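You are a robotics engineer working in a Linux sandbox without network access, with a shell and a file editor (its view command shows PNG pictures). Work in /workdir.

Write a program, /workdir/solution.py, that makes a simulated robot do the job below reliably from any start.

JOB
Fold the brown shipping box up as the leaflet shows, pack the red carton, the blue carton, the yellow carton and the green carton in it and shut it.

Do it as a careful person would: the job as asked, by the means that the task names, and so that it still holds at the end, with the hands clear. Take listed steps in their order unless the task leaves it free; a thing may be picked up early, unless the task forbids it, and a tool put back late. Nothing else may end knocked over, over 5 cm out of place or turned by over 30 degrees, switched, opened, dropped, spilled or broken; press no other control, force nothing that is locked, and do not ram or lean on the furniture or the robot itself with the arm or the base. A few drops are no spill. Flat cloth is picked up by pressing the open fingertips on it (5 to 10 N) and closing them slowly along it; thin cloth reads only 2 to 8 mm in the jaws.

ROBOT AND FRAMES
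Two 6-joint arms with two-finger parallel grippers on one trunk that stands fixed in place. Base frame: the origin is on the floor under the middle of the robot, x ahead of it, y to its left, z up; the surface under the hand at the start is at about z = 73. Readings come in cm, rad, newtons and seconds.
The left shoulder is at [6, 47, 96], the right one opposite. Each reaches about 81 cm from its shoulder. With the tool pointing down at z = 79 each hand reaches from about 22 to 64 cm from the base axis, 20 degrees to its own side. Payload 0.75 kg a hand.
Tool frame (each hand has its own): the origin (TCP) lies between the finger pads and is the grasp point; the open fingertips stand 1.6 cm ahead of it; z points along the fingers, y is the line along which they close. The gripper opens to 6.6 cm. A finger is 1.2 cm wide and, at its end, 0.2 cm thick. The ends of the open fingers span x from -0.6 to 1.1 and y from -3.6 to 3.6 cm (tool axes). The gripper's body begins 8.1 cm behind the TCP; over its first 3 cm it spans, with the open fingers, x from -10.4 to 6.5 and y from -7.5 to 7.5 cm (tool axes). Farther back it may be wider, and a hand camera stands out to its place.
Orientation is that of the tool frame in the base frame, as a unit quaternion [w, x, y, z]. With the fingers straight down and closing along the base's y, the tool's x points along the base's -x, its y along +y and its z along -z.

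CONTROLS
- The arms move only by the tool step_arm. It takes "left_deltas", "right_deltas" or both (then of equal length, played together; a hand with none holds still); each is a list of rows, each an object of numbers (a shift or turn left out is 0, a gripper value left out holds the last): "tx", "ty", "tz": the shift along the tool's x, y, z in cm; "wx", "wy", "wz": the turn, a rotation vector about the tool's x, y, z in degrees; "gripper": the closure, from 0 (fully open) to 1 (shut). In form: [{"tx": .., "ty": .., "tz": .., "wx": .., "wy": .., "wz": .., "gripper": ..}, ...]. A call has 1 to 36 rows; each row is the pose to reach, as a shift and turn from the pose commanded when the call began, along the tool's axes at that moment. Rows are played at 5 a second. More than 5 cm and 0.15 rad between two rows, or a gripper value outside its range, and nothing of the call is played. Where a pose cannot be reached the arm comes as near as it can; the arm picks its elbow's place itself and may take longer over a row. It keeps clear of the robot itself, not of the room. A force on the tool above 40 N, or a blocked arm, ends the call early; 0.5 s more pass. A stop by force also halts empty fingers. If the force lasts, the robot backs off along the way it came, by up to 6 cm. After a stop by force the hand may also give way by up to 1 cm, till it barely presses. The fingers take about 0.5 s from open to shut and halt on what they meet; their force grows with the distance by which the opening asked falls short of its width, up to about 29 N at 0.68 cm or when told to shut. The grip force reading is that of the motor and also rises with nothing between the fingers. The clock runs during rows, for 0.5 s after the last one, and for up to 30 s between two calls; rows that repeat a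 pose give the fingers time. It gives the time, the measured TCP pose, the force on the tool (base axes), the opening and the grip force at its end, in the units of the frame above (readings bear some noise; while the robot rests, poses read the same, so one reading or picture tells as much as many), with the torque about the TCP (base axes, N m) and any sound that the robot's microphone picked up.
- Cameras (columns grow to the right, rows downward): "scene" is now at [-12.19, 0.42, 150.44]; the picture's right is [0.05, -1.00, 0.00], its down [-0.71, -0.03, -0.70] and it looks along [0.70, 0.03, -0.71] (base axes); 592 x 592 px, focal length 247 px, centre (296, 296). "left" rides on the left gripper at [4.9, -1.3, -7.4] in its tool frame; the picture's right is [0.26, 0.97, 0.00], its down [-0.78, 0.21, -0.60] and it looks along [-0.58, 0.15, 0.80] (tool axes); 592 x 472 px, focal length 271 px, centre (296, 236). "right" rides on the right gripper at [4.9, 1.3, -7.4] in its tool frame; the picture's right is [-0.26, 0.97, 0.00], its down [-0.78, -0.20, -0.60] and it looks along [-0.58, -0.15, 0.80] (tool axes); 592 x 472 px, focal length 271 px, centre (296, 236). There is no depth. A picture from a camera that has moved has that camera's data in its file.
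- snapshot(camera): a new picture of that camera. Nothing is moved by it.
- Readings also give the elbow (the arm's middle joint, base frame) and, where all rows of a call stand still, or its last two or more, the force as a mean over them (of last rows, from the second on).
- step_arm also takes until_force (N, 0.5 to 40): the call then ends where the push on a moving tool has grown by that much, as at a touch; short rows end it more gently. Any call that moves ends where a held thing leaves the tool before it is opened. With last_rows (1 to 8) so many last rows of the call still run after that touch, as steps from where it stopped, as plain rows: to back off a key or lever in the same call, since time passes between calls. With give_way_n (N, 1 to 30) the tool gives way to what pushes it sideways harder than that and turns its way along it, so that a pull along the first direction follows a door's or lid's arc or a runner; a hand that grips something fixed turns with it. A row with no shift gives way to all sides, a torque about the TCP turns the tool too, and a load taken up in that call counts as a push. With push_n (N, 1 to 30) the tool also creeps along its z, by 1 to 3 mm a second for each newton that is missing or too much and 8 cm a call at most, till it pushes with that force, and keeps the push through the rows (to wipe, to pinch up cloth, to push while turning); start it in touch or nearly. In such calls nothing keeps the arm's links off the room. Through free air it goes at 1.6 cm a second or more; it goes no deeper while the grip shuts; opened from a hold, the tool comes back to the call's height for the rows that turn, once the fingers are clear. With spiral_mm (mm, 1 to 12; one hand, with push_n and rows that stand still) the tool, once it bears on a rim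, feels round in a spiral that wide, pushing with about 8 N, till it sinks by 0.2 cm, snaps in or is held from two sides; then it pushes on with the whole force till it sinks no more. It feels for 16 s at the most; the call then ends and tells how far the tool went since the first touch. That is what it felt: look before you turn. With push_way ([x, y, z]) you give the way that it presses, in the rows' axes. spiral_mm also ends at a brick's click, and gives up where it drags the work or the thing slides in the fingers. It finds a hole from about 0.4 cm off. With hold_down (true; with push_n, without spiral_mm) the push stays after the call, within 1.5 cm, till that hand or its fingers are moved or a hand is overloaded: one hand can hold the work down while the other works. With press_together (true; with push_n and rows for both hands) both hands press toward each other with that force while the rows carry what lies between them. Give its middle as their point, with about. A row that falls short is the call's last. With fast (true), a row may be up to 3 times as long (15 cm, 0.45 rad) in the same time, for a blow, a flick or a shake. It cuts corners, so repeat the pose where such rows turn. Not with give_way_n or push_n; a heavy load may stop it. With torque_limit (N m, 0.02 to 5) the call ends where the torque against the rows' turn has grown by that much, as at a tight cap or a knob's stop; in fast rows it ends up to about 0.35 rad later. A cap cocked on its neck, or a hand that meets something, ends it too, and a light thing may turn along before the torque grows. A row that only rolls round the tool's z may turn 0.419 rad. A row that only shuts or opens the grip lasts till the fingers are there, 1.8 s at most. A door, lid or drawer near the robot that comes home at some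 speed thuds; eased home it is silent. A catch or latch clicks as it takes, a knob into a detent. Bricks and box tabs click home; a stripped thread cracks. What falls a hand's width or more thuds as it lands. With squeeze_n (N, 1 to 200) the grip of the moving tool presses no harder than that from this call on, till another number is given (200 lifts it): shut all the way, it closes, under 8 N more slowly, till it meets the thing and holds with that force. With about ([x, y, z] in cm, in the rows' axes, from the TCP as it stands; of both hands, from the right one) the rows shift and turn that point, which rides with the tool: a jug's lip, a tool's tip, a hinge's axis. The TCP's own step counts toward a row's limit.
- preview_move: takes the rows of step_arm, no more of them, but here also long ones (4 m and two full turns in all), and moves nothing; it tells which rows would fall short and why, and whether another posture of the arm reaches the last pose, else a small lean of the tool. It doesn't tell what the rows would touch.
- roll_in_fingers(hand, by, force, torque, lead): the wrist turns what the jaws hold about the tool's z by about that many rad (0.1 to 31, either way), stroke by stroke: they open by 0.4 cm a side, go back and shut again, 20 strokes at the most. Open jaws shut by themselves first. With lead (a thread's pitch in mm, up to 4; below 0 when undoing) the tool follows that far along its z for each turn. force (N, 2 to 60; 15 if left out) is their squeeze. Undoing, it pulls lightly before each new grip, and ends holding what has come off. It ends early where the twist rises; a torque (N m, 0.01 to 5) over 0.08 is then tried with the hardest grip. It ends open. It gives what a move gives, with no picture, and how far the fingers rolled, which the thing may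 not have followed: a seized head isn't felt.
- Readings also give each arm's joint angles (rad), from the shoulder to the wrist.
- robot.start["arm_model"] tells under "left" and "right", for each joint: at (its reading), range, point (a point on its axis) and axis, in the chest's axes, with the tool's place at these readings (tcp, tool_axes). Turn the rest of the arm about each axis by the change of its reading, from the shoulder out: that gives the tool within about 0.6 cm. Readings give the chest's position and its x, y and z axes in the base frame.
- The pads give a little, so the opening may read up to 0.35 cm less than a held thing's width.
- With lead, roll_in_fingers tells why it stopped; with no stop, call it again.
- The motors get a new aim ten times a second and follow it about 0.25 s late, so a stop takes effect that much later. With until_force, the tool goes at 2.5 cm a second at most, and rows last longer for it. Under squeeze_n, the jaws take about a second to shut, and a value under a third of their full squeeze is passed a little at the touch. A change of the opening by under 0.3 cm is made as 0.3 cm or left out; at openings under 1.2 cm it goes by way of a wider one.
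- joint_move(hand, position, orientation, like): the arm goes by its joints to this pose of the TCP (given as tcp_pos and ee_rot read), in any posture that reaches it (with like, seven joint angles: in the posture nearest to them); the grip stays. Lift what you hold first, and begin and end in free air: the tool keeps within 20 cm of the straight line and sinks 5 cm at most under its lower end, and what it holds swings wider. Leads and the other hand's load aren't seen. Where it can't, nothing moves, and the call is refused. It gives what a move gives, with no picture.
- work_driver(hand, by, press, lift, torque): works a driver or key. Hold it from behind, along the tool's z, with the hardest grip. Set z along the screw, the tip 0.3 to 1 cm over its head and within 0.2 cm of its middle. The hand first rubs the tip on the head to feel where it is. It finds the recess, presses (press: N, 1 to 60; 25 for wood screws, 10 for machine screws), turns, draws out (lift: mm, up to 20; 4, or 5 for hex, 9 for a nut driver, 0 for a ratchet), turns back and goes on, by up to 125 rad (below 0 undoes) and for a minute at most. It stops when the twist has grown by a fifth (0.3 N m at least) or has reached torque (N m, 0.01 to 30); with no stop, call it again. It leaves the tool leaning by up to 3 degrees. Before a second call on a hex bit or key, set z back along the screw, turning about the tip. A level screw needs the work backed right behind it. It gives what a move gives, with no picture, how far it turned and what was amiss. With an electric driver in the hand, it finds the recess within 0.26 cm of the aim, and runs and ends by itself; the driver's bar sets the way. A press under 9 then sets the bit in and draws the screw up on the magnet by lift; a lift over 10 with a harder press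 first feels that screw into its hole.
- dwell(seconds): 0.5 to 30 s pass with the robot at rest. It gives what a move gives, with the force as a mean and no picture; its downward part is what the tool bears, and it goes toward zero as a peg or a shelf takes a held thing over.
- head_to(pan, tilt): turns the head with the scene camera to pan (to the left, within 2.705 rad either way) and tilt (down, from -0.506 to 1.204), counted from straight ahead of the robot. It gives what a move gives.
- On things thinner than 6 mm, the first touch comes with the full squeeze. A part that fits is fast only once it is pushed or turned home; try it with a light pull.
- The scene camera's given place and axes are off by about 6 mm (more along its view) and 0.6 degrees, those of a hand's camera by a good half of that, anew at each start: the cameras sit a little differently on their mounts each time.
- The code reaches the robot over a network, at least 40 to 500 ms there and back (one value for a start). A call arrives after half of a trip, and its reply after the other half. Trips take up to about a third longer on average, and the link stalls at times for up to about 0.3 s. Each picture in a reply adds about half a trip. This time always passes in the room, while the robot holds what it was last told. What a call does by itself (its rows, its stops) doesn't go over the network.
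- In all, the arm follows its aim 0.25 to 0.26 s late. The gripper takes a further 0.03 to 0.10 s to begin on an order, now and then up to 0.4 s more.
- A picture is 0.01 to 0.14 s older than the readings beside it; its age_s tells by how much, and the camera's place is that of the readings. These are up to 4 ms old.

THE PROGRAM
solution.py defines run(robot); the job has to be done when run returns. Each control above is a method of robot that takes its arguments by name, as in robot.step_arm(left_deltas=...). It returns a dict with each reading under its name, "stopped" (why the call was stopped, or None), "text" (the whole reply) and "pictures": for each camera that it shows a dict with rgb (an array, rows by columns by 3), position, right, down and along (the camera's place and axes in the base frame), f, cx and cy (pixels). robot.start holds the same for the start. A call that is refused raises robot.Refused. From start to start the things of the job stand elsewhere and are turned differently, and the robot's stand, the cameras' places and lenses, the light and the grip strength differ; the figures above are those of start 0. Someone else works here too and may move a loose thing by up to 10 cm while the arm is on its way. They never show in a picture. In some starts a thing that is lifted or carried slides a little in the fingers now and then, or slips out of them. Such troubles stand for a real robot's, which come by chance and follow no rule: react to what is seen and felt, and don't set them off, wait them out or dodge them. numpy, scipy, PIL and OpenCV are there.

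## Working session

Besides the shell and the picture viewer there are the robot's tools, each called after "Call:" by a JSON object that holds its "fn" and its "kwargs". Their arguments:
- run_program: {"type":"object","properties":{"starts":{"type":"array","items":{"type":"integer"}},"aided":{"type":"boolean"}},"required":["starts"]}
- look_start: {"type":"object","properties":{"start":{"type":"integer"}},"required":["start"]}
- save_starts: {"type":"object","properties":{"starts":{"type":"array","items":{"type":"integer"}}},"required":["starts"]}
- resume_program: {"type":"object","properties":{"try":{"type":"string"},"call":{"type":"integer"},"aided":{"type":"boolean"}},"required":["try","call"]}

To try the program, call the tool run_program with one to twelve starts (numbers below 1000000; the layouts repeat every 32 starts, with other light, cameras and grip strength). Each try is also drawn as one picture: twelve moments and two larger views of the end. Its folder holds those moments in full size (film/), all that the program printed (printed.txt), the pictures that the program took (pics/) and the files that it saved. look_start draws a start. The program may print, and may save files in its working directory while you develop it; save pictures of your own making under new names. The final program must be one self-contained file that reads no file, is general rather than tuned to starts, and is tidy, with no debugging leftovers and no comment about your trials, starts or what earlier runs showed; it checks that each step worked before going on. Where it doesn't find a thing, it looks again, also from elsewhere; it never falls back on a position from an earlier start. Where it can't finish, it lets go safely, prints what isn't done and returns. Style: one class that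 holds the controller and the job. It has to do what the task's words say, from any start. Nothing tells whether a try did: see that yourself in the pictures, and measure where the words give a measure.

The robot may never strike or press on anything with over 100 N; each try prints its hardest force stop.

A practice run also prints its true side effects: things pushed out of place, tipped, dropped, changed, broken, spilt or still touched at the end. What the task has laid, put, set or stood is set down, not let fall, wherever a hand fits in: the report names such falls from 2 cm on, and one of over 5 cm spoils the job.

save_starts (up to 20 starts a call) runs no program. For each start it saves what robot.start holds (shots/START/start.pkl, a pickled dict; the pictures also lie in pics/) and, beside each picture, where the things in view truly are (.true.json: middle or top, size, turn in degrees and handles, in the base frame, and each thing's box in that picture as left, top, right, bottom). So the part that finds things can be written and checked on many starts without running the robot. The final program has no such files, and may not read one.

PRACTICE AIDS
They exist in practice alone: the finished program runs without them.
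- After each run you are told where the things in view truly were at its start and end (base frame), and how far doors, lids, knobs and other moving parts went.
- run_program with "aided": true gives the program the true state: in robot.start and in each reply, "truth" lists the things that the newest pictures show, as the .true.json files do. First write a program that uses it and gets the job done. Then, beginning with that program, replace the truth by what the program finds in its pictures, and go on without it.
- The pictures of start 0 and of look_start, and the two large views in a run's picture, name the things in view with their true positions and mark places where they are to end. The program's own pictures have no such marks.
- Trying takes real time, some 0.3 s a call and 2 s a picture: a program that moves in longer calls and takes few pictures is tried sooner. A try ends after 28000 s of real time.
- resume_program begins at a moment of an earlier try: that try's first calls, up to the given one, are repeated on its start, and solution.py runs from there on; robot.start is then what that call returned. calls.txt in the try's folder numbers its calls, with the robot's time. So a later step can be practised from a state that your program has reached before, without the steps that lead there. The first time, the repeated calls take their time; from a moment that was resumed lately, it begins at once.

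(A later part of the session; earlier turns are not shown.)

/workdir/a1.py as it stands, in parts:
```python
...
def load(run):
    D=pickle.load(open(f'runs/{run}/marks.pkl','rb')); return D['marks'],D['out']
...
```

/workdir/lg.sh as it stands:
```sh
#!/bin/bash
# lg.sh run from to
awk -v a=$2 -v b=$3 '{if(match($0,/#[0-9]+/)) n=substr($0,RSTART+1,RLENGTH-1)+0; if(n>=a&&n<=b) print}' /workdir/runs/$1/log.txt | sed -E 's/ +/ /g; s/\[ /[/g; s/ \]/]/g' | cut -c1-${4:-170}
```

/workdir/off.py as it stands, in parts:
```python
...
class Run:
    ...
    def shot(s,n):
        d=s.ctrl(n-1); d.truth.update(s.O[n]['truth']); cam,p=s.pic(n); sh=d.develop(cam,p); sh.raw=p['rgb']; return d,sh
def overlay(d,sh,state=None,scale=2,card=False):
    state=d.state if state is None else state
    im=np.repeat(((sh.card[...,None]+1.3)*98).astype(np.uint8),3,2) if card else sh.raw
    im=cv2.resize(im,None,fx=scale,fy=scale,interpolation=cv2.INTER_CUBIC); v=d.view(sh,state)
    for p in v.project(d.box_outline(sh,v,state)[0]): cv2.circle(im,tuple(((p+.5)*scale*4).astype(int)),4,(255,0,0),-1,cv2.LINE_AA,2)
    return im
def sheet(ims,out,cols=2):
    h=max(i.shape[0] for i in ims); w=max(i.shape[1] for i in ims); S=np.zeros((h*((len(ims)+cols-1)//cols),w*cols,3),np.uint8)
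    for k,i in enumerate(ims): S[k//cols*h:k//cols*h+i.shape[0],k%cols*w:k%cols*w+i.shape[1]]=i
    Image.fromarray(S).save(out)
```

```bash
cd /workdir && ./lg.sh 081_start7 575 655 220 | sed -E 's/nW=[0-9]+\?? nfe=[0-9]+\?? nbe=[0-9]+\??//; s/fW=[0-9]+\?? ffe=[0-9]+\?? fbe=[0-9]+\??//; s/nfe=[0-9\/]+ nbe=[0-9\/]+ ffe=[0-9\/]+ fbe=[0-9\/]+//' | grep -v "option\|approach"; cat off.py; ls runs/081_start16/pics | tail -30
```

```text
 #575 L1 [-0.05 30.77 7.17] e[-0.05 0.14 0.11] F[4. -0. 2.] w0.0/26 | [39.8 4.2 182.] t0 fr=90 top=88 in=92 bk=3? flap=65  nwg=91  fwg=95
 #576 snap left | [39.8 4.2 182.] t0 fr=90 top=88 in=92 bk=3? flap=65  nwg=91?  fwg=95
 fit left 125/1 d[0.03 -0.05 0.05] dq0.00
 -> err [0.02 -0.23 -0.21] lid=4/0 
 #577 R8 [-0.04 -8.15 1.88] e[0.11 -0.04 -0.17] F[-4. 5. 1.] w0.9/32 | [39.9 4.4 182.] t6 fr=90 top=88 in=92 bk=3? flap=65  nwg=91?  fwg=95
 #578 L5 [-0.03 27.85 1.18] e[-0.03 0.21 0.11] F[5. 1. 4.] w0.0/26 | [39.9 4.4 182.] t6 fr=90 top=88 in=92 bk=3? flap=65  nwg=91?  fwg=95
 #579 L8 [-0. 25.65 7.55] e[-0. 0.19 -0.16] F[1. 1. -4.] w0.0/26 R8 [-0.15 -7.98 1.83] e[0.01 -0.15 -0.17] F[4. -6. 12.] w0.9/33 | [40.1 4.4 183.] t0 fr=90 top=88 in=92 bk=3? lid=4 flap=65  nwg=91 fW
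 > let_go right
 #580 R5 [-0.29 -7.75 1.92] e[-0.14 0.08 -0.08] F[0. 0. 1.] w3.9/0 | [40.1 4.4 183.] t0 fr=89 top=87 in=92 bk=3? lid=4 flap=65  nwg=91  fwg=95
 #581 R3 [-0.17 -7.91 7.84] e[-0.02 -0.08 -0.16] F[1. -0. -4.] w3.9/0 | [40.1 4.4 183.] t0 fr=89 top=87 in=92 bk=3? lid=4 flap=65  nwg=91  fwg=95
 #582 R13 [8.9 -29.34 18.96] e[-0.01 -0.01 -0.04] F[-4. 3. -1.] w6.6/0 | [40.1 4.4 183.] t0 fr=89 top=87 in=92? bk=23 lid=4 flap=65  nwg=91  fwg=95
 #583 R9 [-0.01 -9.26 9.46] e[-0.01 -0.01 -0.03] F[4. -3. 2.] w4.9/0 | [40.1 4.4 183.] t0 fr=89 top=87 in=92 bk=23? lid=4 flap=65  nwg=91  fwg=95
 #584 snap right | [40.1 4.4 183.] t0 fr=89 top=87 in=92 bk=23? lid=4 flap=65  nwg=91  fwg=95
 fit right 104/54 d[0.06 0.29 0.35] dq0.03
 -> err [-0.22 -0.14 -0.85] fr=92/89 bk=27/23 
 #585 R11 [0.04 -7.27 5.24] e[0.04 -0.02 -0.24] F[3. -2. 25.] w4.9/0 | [40.1 4.4 183.] t0 fr=90 top=87 in=92 bk=23? lid=4 flap=65  nwg=91  fwg=95
 #586 L35 [-0.26 2.27 8.95] e[-0.26 0.15 0.46] F[4. 6. 3.] w0.0/26 | [40.1 4.4 183.] t0 fr=90 top=87 in=92 bk=90 lid=56 flap=65  nwg=91  fwg=95
 #587 L19 [-0.08 16.87 15.62] e[-0.08 0.17 -0.02] F[-6. -3. -2.] w0.0/26 | [40.1 4.4 183.] t0 fr=90 top=87 in=92 bk=90? lid=25 flap=65  nwg=91  fwg=95
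 #588 L3 [-0.02 21.83 17.51] e[-0.02 0.13 -0.14] F[-6. -2. -2.] w0.0/26 | [40.1 4.4 183.] t0 fr=90 top=87 in=92 bk=90? lid=24 flap=65  nwg=91?  fwg=95
 > let_go left right
 #589 L3 [0.07 21.85 17.51] e[0.07 0.15 -0.13] F[-5. -2. -2.] w4.0/0 | [40.1 4.4 183.] t0 fr=90 top=87 in=92 bk=90? lid=24 flap=65  nwg=91?  fwg=95
 #590 L3 [-0.76 23.9 23.1] e[0.08 0.1 -0.11] F[-0. -0. -2.] w4.0/0 | [40.1 4.4 183.] t0 fr=90 top=87 in=92 bk=90? lid=24 flap=65  nwg=91?  fwg=95?
 #591 R6 [-0.1 -7.15 5.34] e[-0.11 0.11 -0.15] F[2. -1. 2.] w4.9/0 | [40.2 4.3 183.] t0 fr=89 top=87 in=92 bk=90? lid=24 flap=65  nwg=91?  fwg=95?
 #592 R3 [-0.05 -9.54 10.77] e[-0.05 0.01 -0.26] F[-5. 4. -3.] w4.9/0 | [40.2 4.4 183.] t0 fr=89 top=87 in=92 bk=90? lid=24 flap=65  nwg=91?  fwg=95
 #593 L13 [11.33 36.93 19.08] e[0.06 0.06 0.08] F[-6. -2. 0.] w6.6/0 | [40.2 4.4 183.] t0 fr=89 top=87 in=92 bk=90? lid=24? flap=65  nwg=91?  fwg=95?
 #594 R8 [8.85 -29.13 18.89] e[0.05 -0.04 -0.11] F[-5. 3. 0.] w6.6/0 | [40.2 4.4 183.] t0 fr=89 top=87 in=92 bk=90? lid=24 flap=65  nwg=91  fwg=95
 > gauge_lid
 #595 snap scene | [40.2 4.4 183.] t0 fr=89 top=87 in=92 bk=90? lid=24 flap=65  nwg=91  fwg=95
 fit scene 396/25 d[0.29 0.2 0.61] dq0.00
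 fit scene 390/18 d[0.29 0.19 0.56] dq0.00
 fit scene 392/17 d[0.27 0.18 0.46] dq0.00
 fit scene 391/20 d[0.28 0.19 0.53] dq0.00
 fit scene 394/19 d[0.28 0.18 0.49] dq0.00
 -> err [-0.05 0.04 -0.39] bk=38/90 
 #596 R8 [9.07 -8.33 23.31] e[0.02 -0.15 -0.18] F[2. -5. -1.] w6.6/0 | [40.2 4.4 183.] t0 fr=89 top=87 in=92 bk=90? lid=24 flap=65  nwg=91  fwg=95?
 #597 snap right | [40.2 4.4 183.] t0 fr=89 top=87 in=92 bk=90? lid=24 flap=65  nwg=91  fwg=95?
 fit right 203/26 d[-0.02 -0.12 0.02] dq0.00
 fit right 213/26 d[-0.03 -0.12 0.01] dq0.00
 fit right 214/25 d[-0.03 -0.12 0.01] dq0.00
 fit right 213/26 d[-0.04 -0.12 0.01] dq0.00
 -> err [-0.09 -0.08 -0.38] bk=40/90 flap=70/65 
 #598 R8 [8.71 -29.13 18.88] e[-0.09 -0.02 -0.12] F[-4. 3. -1.] w6.6/0 | [40.2 4.4 183.] t0 fr=89 top=87 in=92 bk=90? lid=24 flap=65  nwg=91  fwg=95
@@ 598 shutting the lid | err [-0.09 -0.08 -0.38] bk=40/90 flap=70/65 
> stand_lid_up
 > let_go left right
 > grip_wall right [-0. -7.8 -0.] [1. 0. 0.]
 #599 R13 [0.03 -7.78 8.03] e[0.03 0.02 0.03] F[4. -6. 1.] w4.0/0 | [40.2 4.4 183.] t0 fr=89 top=87 in=92 bk=41 lid=24? flap=65?  nwg=91?  fwg=95?
 #600 snap right | [40.2 4.4 183.] t0 fr=89 top=87 in=92 bk=41 lid=24? flap=65?  nwg=91?  fwg=95?
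 fit right 51/0 d[-0.05 -0.06 -0.08] dq0.00
 -> err [-0.13 -0.14 -0.46] flap=70/65 
 #601 R4 [0.02 -7.73 2.03] e[0.02 0.07 0.03] F[-1. 2. 2.] w4.0/0 | [40.2 4.4 183.] t0 fr=89 top=87 in=92 bk=41 lid=24? flap=65?  nwg=91?  fwg=95?
 #602 R1 [-0.04 -7.66 1.96] e[-0.04 0.14 -0.04] F[-2. 2. 10.] w0.9/33 | [40.2 4.4 183.] t0 fr=90 top=88 in=93 bk=41 lid=24? flap=65?  nwg=91?  fwg=95?
 #603 R3 [0.01 -7.72 1.91] e[0.01 0.08 -0.09] F[-5. 3. 19.] w0.9/33 | [40.2 4.4 183.] t0 fr=90 top=88 in=93 bk=41 lid=24? flap=65?  nwg=91?  fwg=95?
 > survey left back lid
 #604 L13 [9.67 19.08 24.42] e[0.06 0.15 -0.01] F[2. 5. -1.] w6.6/0 | [40.2 4.4 183.] t0 fr=90 top=88 in=93 bk=41? lid=24? flap=65  nwg=91  fwg=95?
 #605 snap left | [40.2 4.4 183.] t0 fr=90 top=88 in=93 bk=41 lid=24? flap=65  nwg=91  fwg=95?
 fit left 264/7 d[0.05 -0.03 0.42] dq0.00
 fit left 265/7 d[0.05 -0.03 0.41] dq0.00
 fit left 265/7 d[0.04 -0.03 0.4] dq0.00
 fit left 262/7 d[0.05 -0.03 0.41] dq0.00
 -> err [-0.09 -0.17 -0.05] in=90/93 
 #606 L24 [0.16 30.62 7.97] e[0.15 0.08 -0.03] F[0. -0. 3.] w0.0/26 | [40.1 4.4 183.] t0 fr=90 top=88 in=93 bk=41 lid=23 flap=65  nwg=91?  fwg=95?
 #607 L1 [0. 30.69 7.08] e[0. 0.15 0.12] F[-2. -0. 2.] w0.0/26 | [40.1 4.4 183.] t0 fr=90 top=88 in=93 bk=41 lid=23 flap=65  nwg=91?  fwg=95?
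 #608 snap left | [40.1 4.4 183.] t0 fr=90 top=88 in=93 bk=41 lid=23 flap=65  nwg=91?  fwg=95
 fit left 53/18 d[0.08 -0.02 0.14] dq0.01
 -> err [0.09 -0.18 0.09] in=90/93 
 #609 R8 [0.07 -8.19 1.92] e[0.02 -0.06 -0.12] F[-6. 5. 0.] w0.9/33 | [40.1 4.6 183.] t7 fr=90 top=87 in=93 bk=41 lid=23 flap=65  nwg=91?  fwg=95
 #610 L5 [0.03 27.75 1.07] e[0.03 0.21 0.11] F[4. 2. 2.] w0.0/26 | [40.1 4.7 183.] t7 fr=90 top=87 in=93 bk=41 lid=23 flap=65?  nwg=91  fwg=95
 #611 L8 [0.1 25.44 7.57] e[0.1 0.08 -0.03] F[1. 0. -4.] w0.0/26 R8 [0.08 -7.99 1.86] e[0.03 -0.14 -0.14] F[2. -4. 13.] w0.9/33 | [40.2 4.6 183.] t0 fr=90 top=88 in=93 bk=41? lid=23 flap=65  nwg=91 f
 > let_go right
 #612 R5 [-0.1 -7.78 1.96] e[-0.15 0.07 -0.04] F[0. 0. 1.] w3.9/0 | [40.2 4.6 183.] t0 fr=89 top=86 in=93 bk=41? lid=23 flap=65  nwg=91  fwg=95
 #613 R3 [0.08 -7.84 7.76] e[0.04 0.01 -0.24] F[-0. -1. -3.] w3.9/0 | [40.2 4.6 183.] t0 fr=89 top=86 in=93 bk=41? lid=23 flap=65  nwg=91  fwg=95
 #614 R13 [8.56 -29.38 18.91] e[-0.07 -0.08 -0.09] F[-4. 2. -0.] w6.6/0 | [40.2 4.6 183.] t0 fr=89 top=86 in=93 bk=41 lid=23 flap=65  nwg=91  fwg=95
 #615 R9 [-0.04 -9.24 9.56] e[-0.04 0.01 0.07] F[4. -3. 2.] w4.9/0 | [40.2 4.6 183.] t0 fr=89 top=86 in=93 bk=41 lid=23 flap=65  nwg=91  fwg=95
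 #616 snap right | [40.2 4.6 183.] t0 fr=89 top=86 in=93 bk=41 lid=23 flap=65  nwg=91  fwg=95
 fit right 104/67 d[-0.08 0.17 0.06] dq0.02
TROUBLE the box is not where it was
> let_go left right
 #617 L3 [-0.15 25.38 7.86] e[-0.15 0.02 0.26] F[-2. -1. -3.] w4.0/0 | [40.2 4.6 183.] t0 fr=89 top=86 in=93 bk=41 lid=23 flap=65  nwg=91  fwg=95
 #618 L3 [0.02 27.66 13.17] e[0.02 0.14 -0.02] F[1. -0. -3.] w4.0/0 | [40.2 4.6 183.] t0 fr=89 top=86 in=93 bk=41? lid=23 flap=65  nwg=91  fwg=95
 #619 L13 [12.15 36.67 19.08] e[-0.03 0.06 0.08] F[-5. -3. -1.] w6.6/0 | [40.2 4.6 183.] t0 fr=89 top=86 in=93 bk=41 lid=23 flap=65  nwg=91?  fwg=95?
 #620 R9 [8.64 -29.19 19.02] e[0.01 0.1 0.02] F[-5. 3. -1.] w6.6/0 | [40.2 4.6 183.] t0 fr=89 top=86 in=93 bk=41 lid=23 flap=65  nwg=91  fwg=95
#621 snap scene | [40.2 4.6 183.] t0 fr=89 top=86 in=93 bk=41 lid=23 flap=65  nwg=91  fwg=95
 fit scene 384/19 d[-0.02 0.32 0.02] dq0.02
 -> err [-0.03 -0.07 0.11] in=90/93 bk=37/41 lid=27/23 
> survey right back lid
 #622 R23 [9.17 7.3 24.61] e[0.07 -0.11 -0.13] F[2. -9. -2.] w6.6/0 | [40.2 4.6 183.] t0 fr=89? top=86 in=93 bk=41 lid=23 flap=65  nwg=91  fwg=95
 #623 snap right | [40.2 4.6 183.] t0 fr=89? top=86 in=93 bk=41 lid=23 flap=65  nwg=91  fwg=95
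 fit right 268/0 d[-0.12 -0. -0.06] dq0.01
 fit right 264/0 d[-0.11 0.01 -0.05] dq0.01
 fit right 268/0 d[-0.12 0.01 -0.06] dq0.01
 fit right 268/0 d[-0.12 0.01 -0.05] dq0.01
 -> err [-0.14 -0.07 0.04] in=90/93 bk=37/41 lid=29/23 
#624 R23 [8.51 -28.9 18.94] e[-0.02 0.06 -0.06] F[-4. 3. 1.] w6.6/0 | [40.2 4.6 183.] t0 fr=89 top=86 in=93 bk=41 lid=23 flap=65  nwg=91  fwg=95
@@ 624 shutting the lid | err [-0.14 -0.07 0.04] in=90/93 bk=37/41 lid=29/23 
> tuck_lid
 @@ 624 moving the box | err [-0.14 -0.07 0.04] in=90/93 bk=37/41 lid=29/23 
 > let_go left right
 > let_go left right
 > grip_wall right [-0. -7.8 -0.] [1. 0. 0.]
 #625 R13 [0.11 -7.76 7.98] e[0.11 0.04 -0.02] F[5. -5. 0.] w4.0/0 | [40.2 4.6 183.] t0 fr=89 top=86 in=93 bk=41 lid=23 flap=65  nwg=91?  fwg=95?
 #626 snap right | [40.2 4.6 183.] t0 fr=89 top=86 in=93 bk=41 lid=23 flap=65  nwg=91?  fwg=95
 fit right 52/0 d[-0.02 -0.04 -0.14] dq0.00
 -> err [-0.16 -0.11 -0.1] top=84/86 in=90/93 bk=37/41 lid=29/23 
 #627 R4 [0.14 -7.7 2.06] e[0.14 0.1 0.06] F[-3. 1. 2.] w4.0/0 | [40.2 4.6 183.] t0 fr=89 top=86 in=93 bk=41 lid=23 flap=65  nwg=91?  fwg=95
 #628 R1 [0.18 -7.67 1.96] e[0.18 0.13 -0.04] F[-1. 1. 8.] w0.9/33 | [40.2 4.6 183.] t0 fr=90 top=87 in=94 bk=40 lid=23 flap=65  nwg=91?  fwg=95
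 #629 R3 [0.22 -7.71 1.91] e[0.22 0.09 -0.09] F[-2. 3. 20.] w0.9/33 | [40.2 4.6 183.] t0 fr=90 top=87 in=94 bk=40 lid=23 flap=65  nwg=91?  fwg=95
 > slide right [39.7 14.7 183.]
 #630 R17 [-0.14 -17.77 1.97] e[0.02 0.25 -0.03] F[-6. 6. 14.] w0.9/33 | [39.9 14.7 184.] t0 fr=90 top=87 in=94 bk=40 lid=23 flap=65?  nwg=91  fwg=95
 > let_go right
 #631 R5 [-0.06 -7.75 1.93] e[-0.06 0.05 -0.07] F[-2. 3. -0.] w3.9/0 | [39.9 14.7 184.] t0 fr=89 top=86 in=93 bk=40 lid=23 flap=65?  nwg=91  fwg=95
 #632 R3 [0.13 -7.89 7.75] e[0.13 -0.09 -0.25] F[1. -0. -3.] w3.9/0 | [39.9 14.7 184.] t0 fr=89 top=86 in=93 bk=40 lid=23 flap=65?  nwg=91  fwg=95
 #633 R13 [8.8 -18.79 18.97] e[0.07 -0.01 -0.03] F[-5. 4. -1.] w6.6/0 | [39.9 14.7 184.] t0 fr=89 top=86 in=93 bk=40 lid=23 flap=65  nwg=91  fwg=95?
 > survey right
 #634 R12 [1.08 4.32 23.9] e[0.12 -0.02 -0.11] F[3. -7. -2.] w6.6/0 | [39.9 14.7 184.] t0 fr=89 top=86 in=93 bk=40 lid=23 flap=65  nwg=91  fwg=95
 #635 snap right | [39.9 14.7 184.] t0 fr=89? top=86 in=93 bk=40 lid=23 flap=65  nwg=91  fwg=95
 fit right 214/0 d[0.24 -0.09 0.14] dq0.00
 -> err [0.04 -0.09 -0.86] top=82/86 in=90/93 bk=37/40 lid=27/23 
 > let_go left right
 #636 R12 [8.9 -18.92 18.86] e[-0.02 -0.01 -0.14] F[-4. 2. -0.] w6.6/0 | [39.9 14.7 184.] t0 fr=89 top=86 in=93 bk=40 lid=23 flap=65  nwg=91  fwg=95?
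 #637 R13 [0.12 15.77 19.93] e[0.12 -0.03 -0.14] F[6. -11. -3.] w6.6/0 | [39.9 14.7 184.] t0 fr=89? top=86 in=93? bk=40 lid=23 flap=65  nwg=91  fwg=95
 #638 snap right | [39.9 14.7 184.] t0 fr=89? top=86 in=93? bk=40 lid=23 flap=65  nwg=91  fwg=95
 fit right 163/15 d[-0.15 -0.18 0.09] dq0.02
 -> err [-0.1 -0.26 -0.76] top=83/86 in=90/93 
 #639 R29 [-0.08 -5.88 9.54] e[-0.08 0.12 0.21] F[-1. 2. 3.] w6.6/0 | [39.9 14.9 183.] t0 fr=89 top=86 in=93 bk=90 lid=64 flap=65  nwg=91  fwg=95
 #640 L12 [-0.05 12.19 7.86] e[-0.05 0.08 -0.13] F[4. 5. 3.] w4.9/0 | [39.9 15. 183.] t0 fr=89 top=86 in=93 bk=90 lid=65 flap=65  nwg=91  fwg=95
 #641 L1 [-0.11 12.15 7.66] e[-0.11 0.05 0.07] F[3. 3. 2.] w4.9/0 | [39.9 15. 183.] t0 fr=89 top=86 in=93 bk=90 lid=65 flap=65  nwg=91  fwg=95
 #642 L8 [-0.01 9.24 3.55] e[-0.01 0.14 -0.04] F[5. 6. 3.] w4.9/0 | [39.9 15. 183.] t0 fr=89 top=86 in=93 bk=90 lid=65 flap=65  nwg=91  fwg=95
 #643 R2 [-0.06 -5.45 8.99] e[-0.06 -0.12 0.02] F[4. -4. 2.] w5.9/0 | [39.8 15.1 183.] t0 fr=89 top=86 in=93 bk=88 lid=70 flap=66  nwg=91  fwg=95
 #644 L6 [-0. 9.11 3.6] e[-0. 0.01 0.01] F[5. 7. 2.] w4.9/0 R6 [-0.05 -4.25 8.54] e[-0.05 0.14 0.01] F[-4. 1. -0.] w4.0/1 | [39.9 14.4 183.] t0 fr=89 top=86 in=93 bk=86 lid=75 flap=97  nwg=91 fW=89? 
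 #645 R6 [-0.05 -4.65 6.38] e[-0.05 0.17 0.08] F[-1. -1. 2.] w4.0/1 | [39.9 14.4 183.] t0 fr=89 top=86 in=93 bk=86 lid=83 flap=98  nwg=91  fwg=95
 #646 L3 [0. 8.91 3.75] e[-0. -0.2 0.16] F[2. 1. 2.] w4.9/0 R3 [0.24 -6.14 6.32] e[0.24 0.06 -0.17] F[5. -3. 3.] w6.6/0 | [39.6 16. 183.] t0 fr=89 top=86 in=93 bk=86 lid=82 flap=92  nwg=91 fW=89? ffe
 #647 R7 [0.41 -6.85 4.37] e[0.41 -0.39 -0.67] F[4. -3. 8.] w6.6/0 | [39.6 16.1 183.] t0 fr=89 top=86 in=93 bk=89 lid=93 flap=87  nwg=91  fwg=94?
 #648 L15 [0.07 12.22 7.44] e[0.07 0.12 -0.14] F[-5. -4. -3.] w4.9/0 R15 [0.04 -6.47 10.87] e[0.03 -0.01 -0.18] F[0. -1. -4.] w6.6/0 | [39.6 16.1 183.] t0 fr=89 top=86 in=93 bk=89 lid=93 flap=87  nwg
 > let_go left right
 #649 L12 [12.41 46.85 19.11] e[-0.05 0.04 0.11] F[-5. -4. -1.] w6.6/0 | [39.6 16.1 183.] t0 fr=89 top=86 in=93 bk=89 lid=93 flap=87  nwg=91  fwg=94
 #650 R13 [8.73 -19.15 18.89] e[0. -0.07 -0.11] F[-4. 3. 0.] w6.6/0 | [39.6 16.1 183.] t0 fr=89 top=86 in=93 bk=89? lid=93 flap=87  nwg=91  fwg=94
 #651 | [39.6 16.1 183.] t0 fr=89 top=86 in=93 bk=89? lid=93 flap=87  nwg=91  fwg=94
 > gauge_lid
 #652 snap scene | [39.6 16.1 183.] t0 fr=89 top=86 in=93 bk=89 lid=93 flap=87  nwg=91?  fwg=94
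 fit scene 423/0 d[0.1 1.13 -0.81] dq0.01
 fit scene 413/0 d[0.12 1.17 -0.86] dq0.01
 fit scene 419/0 d[0.07 0.99 -1.55] dq0.01
 fit scene 413/0 d[0.12 1.17 -0.86] dq0.01
 fit scene 419/0 d[0.07 0.99 -1.55] dq0.01
 -> err [0.3 -0.53 -0.57] top=82/86 in=90/93 bk=83/89 lid=97/93 flap=49/87 
 #653 R8 [9.09 -8.27 23.4] e[0.04 -0.09 -0.09] F[-5. 3. 1.] w6.6/0 | [39.6 16.1 183.] t0 fr=89 top=86 in=93 bk=89 lid=93 flap=87  nwg=91?  fwg=94
 #654 snap right | [39.6 16.1 183.] t0 fr=89 top=86 in=93 bk=89 lid=93 flap=87  nwg=91  fwg=94
 fit right 306/0 d[-0.12 0.23 0.2] dq0.07
 fit right 286/0 d[-0.15 0.28 0.19] dq0.04
 fit right 277/0 d[-0.13 0.27 0.19] dq0.05
 fit right 286/0 d[-0.15 0.28 0.19] dq0.04
 fit right 275/0 d[-0.16 0.27 0.21] dq0.04
 -> err [0.18 -0.3 -0.37] top=82/86 in=90/93 bk=86/89 flap=66/87 
 #655 R8 [8.91 -17.7 18.96] e[-0.07 -0.07 -0.04] F[-1. 0. 2.] w6.6/0 | [39.6 16.1 183.] t0 fr=89 top=86 in=93 bk=89 lid=93 flap=87  nwg=91  fwg=94
> let_go left
> let_go right
end 655 real 2325 cpu 108 {'joint_move': array([4. , 3.69]), 'step_arm': array([504. , 1964.09]), 'snapshot': array([140. , 182.57]), 'dwell': array([7. , 43.88])} | [39.6 16.1 183.] t0 fr=89 top=86 in=93 bk=89 lid=93 fl
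import pickle,json,glob,sys,copy,os,numpy as np,cv2
from PIL import Image
from final import *
import wrap
np.set_printoptions(precision=2,suppress=True,linewidth=200)
class Run:
    def __init__(s,run):
        D=pickle.load(open(f'/workdir/runs/{run}/marks.pkl','rb')); s.M,s.O=D['marks'],D['out']
        files=[f for f in sorted(glob.glob(f'/workdir/runs/{run}/pics/*.png'),key=lambda f:int(os.path.basename(f).split('_')[0])) if not os.path.basename(f).startswith('000')]
        ns=[n for n in sorted(s.O) if s.O[n]['name']=='snapshot']
        s.files=dict(zip(ns[::-1],files[::-1]))
    def ctrl(s,n):
        d=wrap.Dev.__new__(wrap.Dev); d.__dict__.update(copy.deepcopy(s.M[n])); d.file=sys.stdout; d.depth=0; d.out={}; d.marks={}; return d
    def pic(s,n):
        f=s.files[n]; p=json.load(open(f[:-3]+'json')); p['rgb']=np.array(Image.open(f).convert('RGB')); return s.O[n]['args']['camera'],p
    def shot(s,n):
        d=s.ctrl(n-1); d.truth.update(s.O[n]['truth']); cam,p=s.pic(n); sh=d.develop(cam,p); sh.raw=p['rgb']; return d,sh
def overlay(d,sh,state=None,scale=2,card=False):
    state=d.state if state is None else state
    im=np.repeat(((sh.card[...,None]+1.3)*98).astype(np.uint8),3,2) if card else sh.raw
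    im=cv2.resize(im,None,fx=scale,fy=scale,interpolation=cv2.INTER_CUBIC); v=d.view(sh,state)
    for p in v.project(d.box_outline(sh,v,state)[0]): cv2.circle(im,tuple(((p+.5)*scale*4).astype(int)),4,(255,0,0),-1,cv2.LINE_AA,2)
    return im
def sheet(ims,out,cols=2):
    h=max(i.shape[0] for i in ims); w=max(i.shape[1] for i in ims); S=np.zeros((h*((len(ims)+cols-1)//cols),w*cols,3),np.uint8)
    for k,i in enumerate(ims): S[k//cols*h:k//cols*h+i.shape[0],k%cols*w:k%cols*w+i.shape[1]]=i
    Image.fromarray(S).save(out)
732_left.json
732_left.png
738_scene.json
738_scene.png
740_left.json
740_left.png
743_left.json
743_left.png
749_right.json
749_right.png
751_scene.json
751_scene.png
753_right.json
753_right.png
756_right.json
756_right.png
764_left.json
764_left.png
770_scene.json
770_scene.png
772_left.json
772_left.png
775_left.json
775_left.png
780_right.json
780_right.png
783_right.json
783_right.png
791_left.json
791_left.png
```

```bash
cd /workdir && cat > a10.py <<'E'
from off import *
ims=[]
for run,n in (('081_start16',649),('081_start16',638),('081_start7',616),('081_start7',597)):
    d,sh=Run(run).shot(n); ims.append(overlay(d,sh,scale=1.3))
sheet(ims,'v.png')
E
python3 a10.py
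```

```text
(no output)
```

View /workdir/v.png

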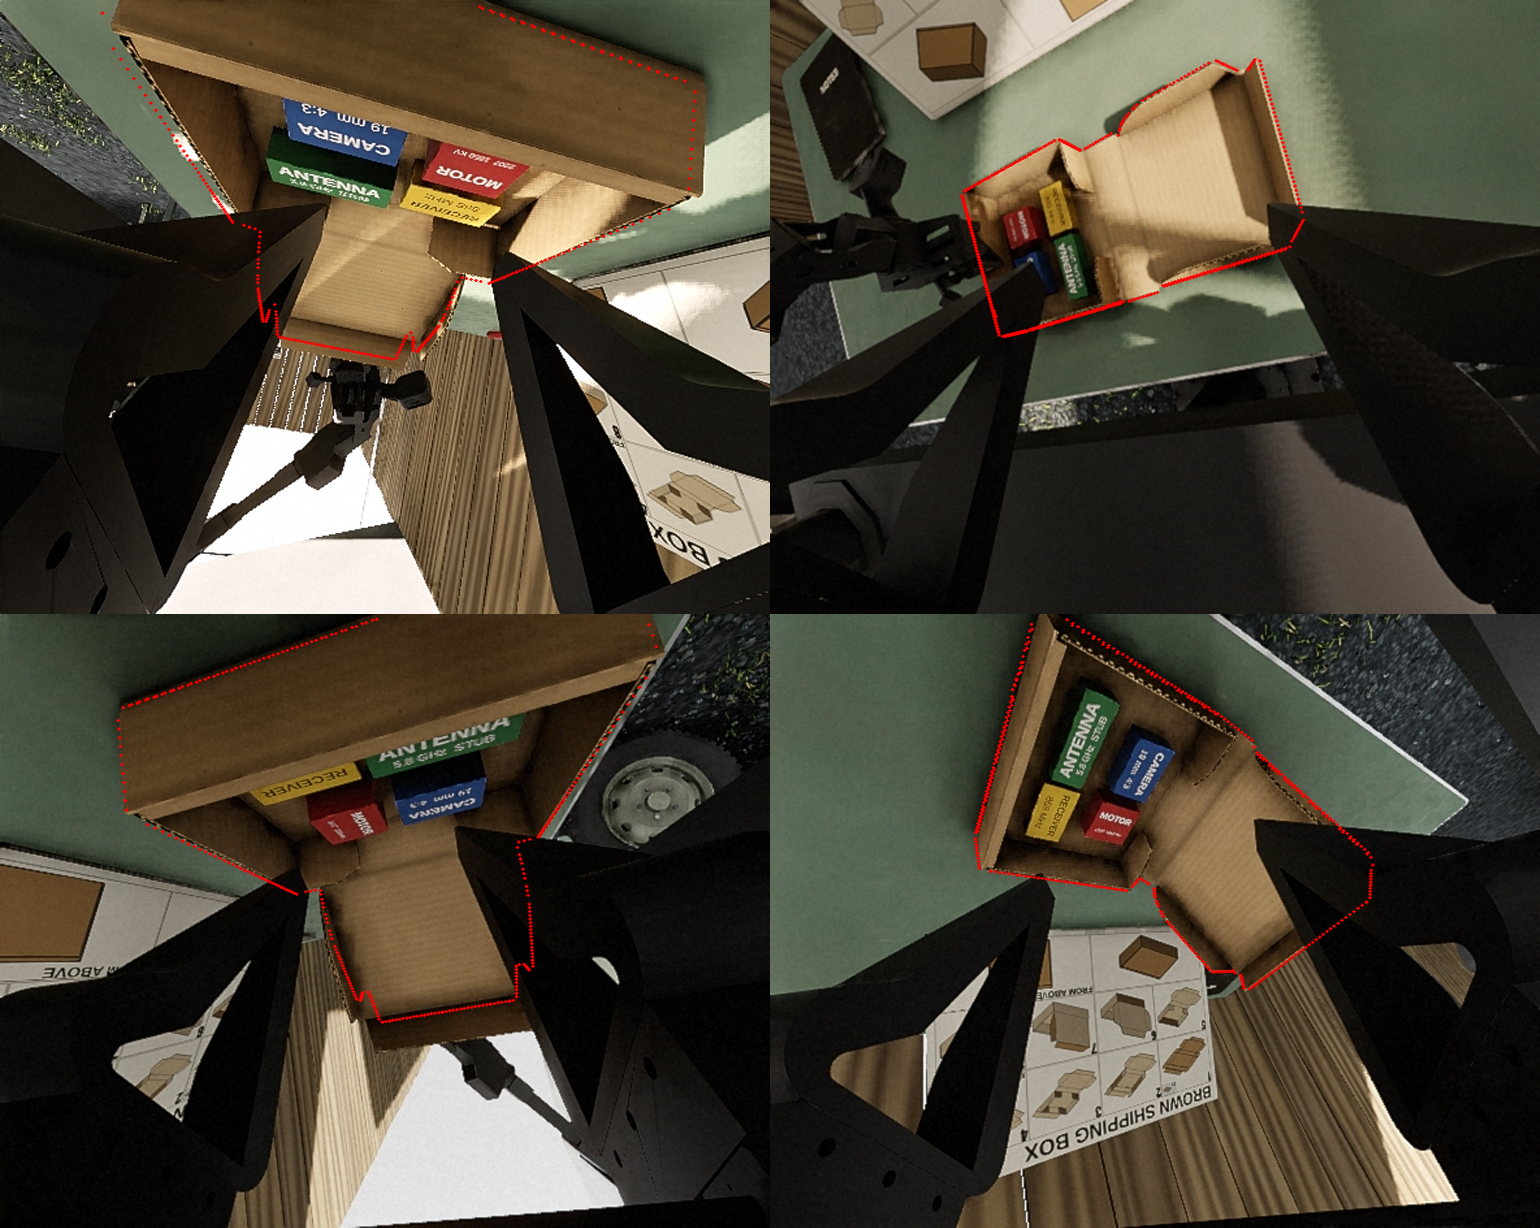

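```bash
cd /workdir && cat > a11.py <<'E'
import pickle,numpy as np
for run,a,b in (('081_start25',412,418),('081_start0',395,401),('081_start2',391,397),('081_start12',441,448),('081_start7',385,392),('081_start16',397,404)):
    O=pickle.load(open(f'runs/{run}/marks.pkl','rb'))['out']; print(run)
    for n in range(a,b+1):
        t=O[n]['truth']; g=lambda k:t.get(k,{}).get('now',np.nan)
        f,tp,i=g('front wall'),g('wall top'),g('inner wall')
        r=np.radians
        y=-8.15-4.8*np.cos(r(f))-.7*np.cos(r(f+tp))-4.9*np.cos(r(f+tp+i)); z=.15+4.8*np.sin(r(f))+.7*np.sin(r(f+tp))+4.9*np.sin(r(f+tp+i))
        print(' ',n,f"t={O[n]['time']:.1f}",f,tp,i,f'tab y {y:.3f} z {z:.3f}','ears',g('left front ear'),g('right front ear'),'sides',g('left side'),g('right side'))
print(t.keys()); print(t['inner wall'])
E
python3 a11.py
```

```text
081_start25
  412 t=988.4 88.7 97.2 59.4 tab y -5.515 z 0.425 ears 89.5 89.5 sides 90.0 90.0
  413 t=990.0 90.5 75.0 92.6 tab y -6.420 z 0.330 ears 90.4 91.0 sides 88.9 88.5
  414 t=993.3 89.8 69.6 108.9 tab y -7.366 z 0.298 ears 89.6 89.6 sides 88.3 88.3
  415 t=995.5 89.9 70.9 109.2 tab y -7.497 z 0.280 ears 89.6 89.6 sides 88.4 88.4
  416 t=997.0 89.8 69.6 108.8 tab y -7.358 z 0.299 ears 89.6 89.6 sides 88.4 88.4
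  417 t=998.3 89.8 69.6 108.7 tab y -7.349 z 0.299 ears 89.6 89.6 sides 88.4 88.4
  418 t=1000.3 51.6 50.7 63.3 tab y -6.236 z 5.814 ears 89.4 88.3 sides 88.8 88.3
081_start0
  395 t=1007.0 88.7 97.3 57.3 tab y -5.361 z 0.498 ears 89.5 89.5 sides 90.0 90.0
  396 t=1008.7 90.2 86.5 74.7 tab y -5.872 z 0.346 ears 90.2 90.2 sides 89.1 89.1
  397 t=1012.1 89.7 69.9 108.0 tab y -7.314 z 0.298 ears 89.6 89.6 sides 88.3 88.3
  398 t=1014.0 89.8 69.8 108.4 tab y -7.340 z 0.297 ears 89.6 89.6 sides 88.3 88.3
  399 t=1015.7 89.8 69.6 108.7 tab y -7.349 z 0.299 ears 89.6 89.6 sides 88.3 88.3
  400 t=1017.2 89.8 69.6 108.7 tab y -7.349 z 0.299 ears 89.6 89.6 sides 88.3 88.3
  401 t=1019.4 51.5 51.5 63.2 tab y -6.222 z 5.757 ears 88.5 88.1 sides 88.0 87.9
081_start2
  391 t=1015.5 88.6 97.2 56.9 tab y -5.323 z 0.524 ears 89.5 89.5 sides 90.2 90.2
  392 t=1016.8 90.4 84.8 77.0 tab y -5.921 z 0.343 ears 90.1 90.3 sides 89.0 89.0
  393 t=1020.2 89.8 69.8 108.4 tab y -7.340 z 0.297 ears 89.6 89.6 sides 88.3 88.3
  394 t=1022.1 90.0 71.2 109.0 tab y -7.504 z 0.276 ears 89.6 89.6 sides 88.4 88.4
  395 t=1023.8 89.7 69.8 108.2 tab y -7.323 z 0.299 ears 89.6 89.6 sides 88.4 88.4
  396 t=1025.3 89.7 69.8 108.2 tab y -7.323 z 0.299 ears 89.6 89.6 sides 88.4 88.4
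  397 t=1027.6 51.2 51.2 62.9 tab y -6.268 z 5.818 ears 88.3 88.8 sides 88.1 88.4
081_start12
  441 t=1021.3 88.7 97.2 61.4 tab y -5.672 z 0.356 ears 89.5 89.5 sides 90.0 90.0
  442 t=1022.8 90.5 76.2 90.4 tab y -6.333 z 0.335 ears 90.3 90.4 sides 88.9 89.0
  443 t=1026.1 89.8 69.7 108.7 tab y -7.357 z 0.298 ears 89.6 89.6 sides 88.3 88.3
  444 t=1027.7 89.9 69.6 109.0 tab y -7.374 z 0.297 ears 89.6 89.6 sides 88.3 88.3
  445 t=1029.8 89.9 70.7 109.5 tab y -7.507 z 0.283 ears 89.6 89.6 sides 88.4 88.4
  446 t=1031.0 89.9 70.7 109.4 tab y -7.498 z 0.283 ears 89.6 89.6 sides 88.5 88.5
  447 t=1032.5 89.7 69.8 108.5 tab y -7.348 z 0.298 ears 89.6 89.6 sides 88.5 88.5
  448 t=1033.7 89.7 69.8 108.5 tab y -7.348 z 0.298 ears 89.6 89.6 sides 88.5 88.5
081_start7
  385 t=880.3 90.5 96.8 56.0 tab y -5.212 z 0.483 ears 90.4 90.1 sides 90.5 90.0
  386 t=881.3 90.4 88.5 71.6 tab y -5.781 z 0.344 ears 90.1 90.4 sides 89.2 89.2
  387 t=884.5 89.8 69.9 108.2 tab y -7.331 z 0.296 ears 89.6 89.6 sides 88.3 88.3
  388 t=886.0 89.9 71.4 108.8 tab y -7.504 z 0.274 ears 89.6 89.6 sides 88.4 88.4
  389 t=887.8 90.0 71.7 108.5 tab y -7.503 z 0.270 ears 89.6 89.6 sides 88.3 88.4
  390 t=889.0 89.9 71.8 108.4 tab y -7.502 z 0.270 ears 89.6 89.6 sides 88.4 88.7
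  391 t=890.4 89.7 73.6 105.2 tab y -7.376 z 0.253 ears 89.6 89.6 sides 88.5 88.6
  392 t=891.5 89.7 73.9 104.9 tab y -7.375 z 0.249 ears 89.6 89.6 sides 88.5 88.6
081_start16
  397 t=933.4 90.3 90.1 69.4 tab y -5.733 z 0.346 ears 89.8 90.0 sides 89.3 89.3
  398 t=934.5 90.5 83.1 79.5 tab y -5.988 z 0.339 ears 90.0 90.1 sides 89.1 89.0
  399 t=937.7 89.7 70.0 107.7 tab y -7.296 z 0.298 ears 89.6 89.6 sides 88.3 88.3
  400 t=939.4 89.9 71.5 108.7 tab y -7.503 z 0.273 ears 89.6 89.6 sides 88.4 88.4
  401 t=940.9 89.7 72.8 106.0 tab y -7.379 z 0.262 ears 89.6 89.6 sides 88.5 88.5
  402 t=942.1 89.7 73.5 105.3 tab y -7.377 z 0.254 ears 89.6 89.6 sides 88.5 88.5
  403 t=944.2 89.6 74.7 104.2 tab y -7.381 z 0.241 ears 89.6 89.6 sides 88.6 88.6
  404 t=945.6 89.6 74.9 103.9 tab y -7.372 z 0.239 ears 89.6 89.6 sides 88.6 88.6
dict_keys(['box', 'red carton', 'inside', 'blue carton', 'yellow carton', 'green carton', 'wall top', 'inner wall', 'front wall', 'left back ear', 'right back ear', 'back wall', 'left front ear', 'right front ear', 'left side', 'right side'])
{'name': 'brown shipping box inner wall', 'centre': [40.5, 8.7, 75.8], 'handles': [[40.5, 8.7, 74.2]], 'moves': 'turns', 'axis': [1.0, -0.08, 0.0], 'pivot': [40.5, 8.8, 78.1], 'now': 103.9, 'shut_open': [90.0, 0.0]}
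```

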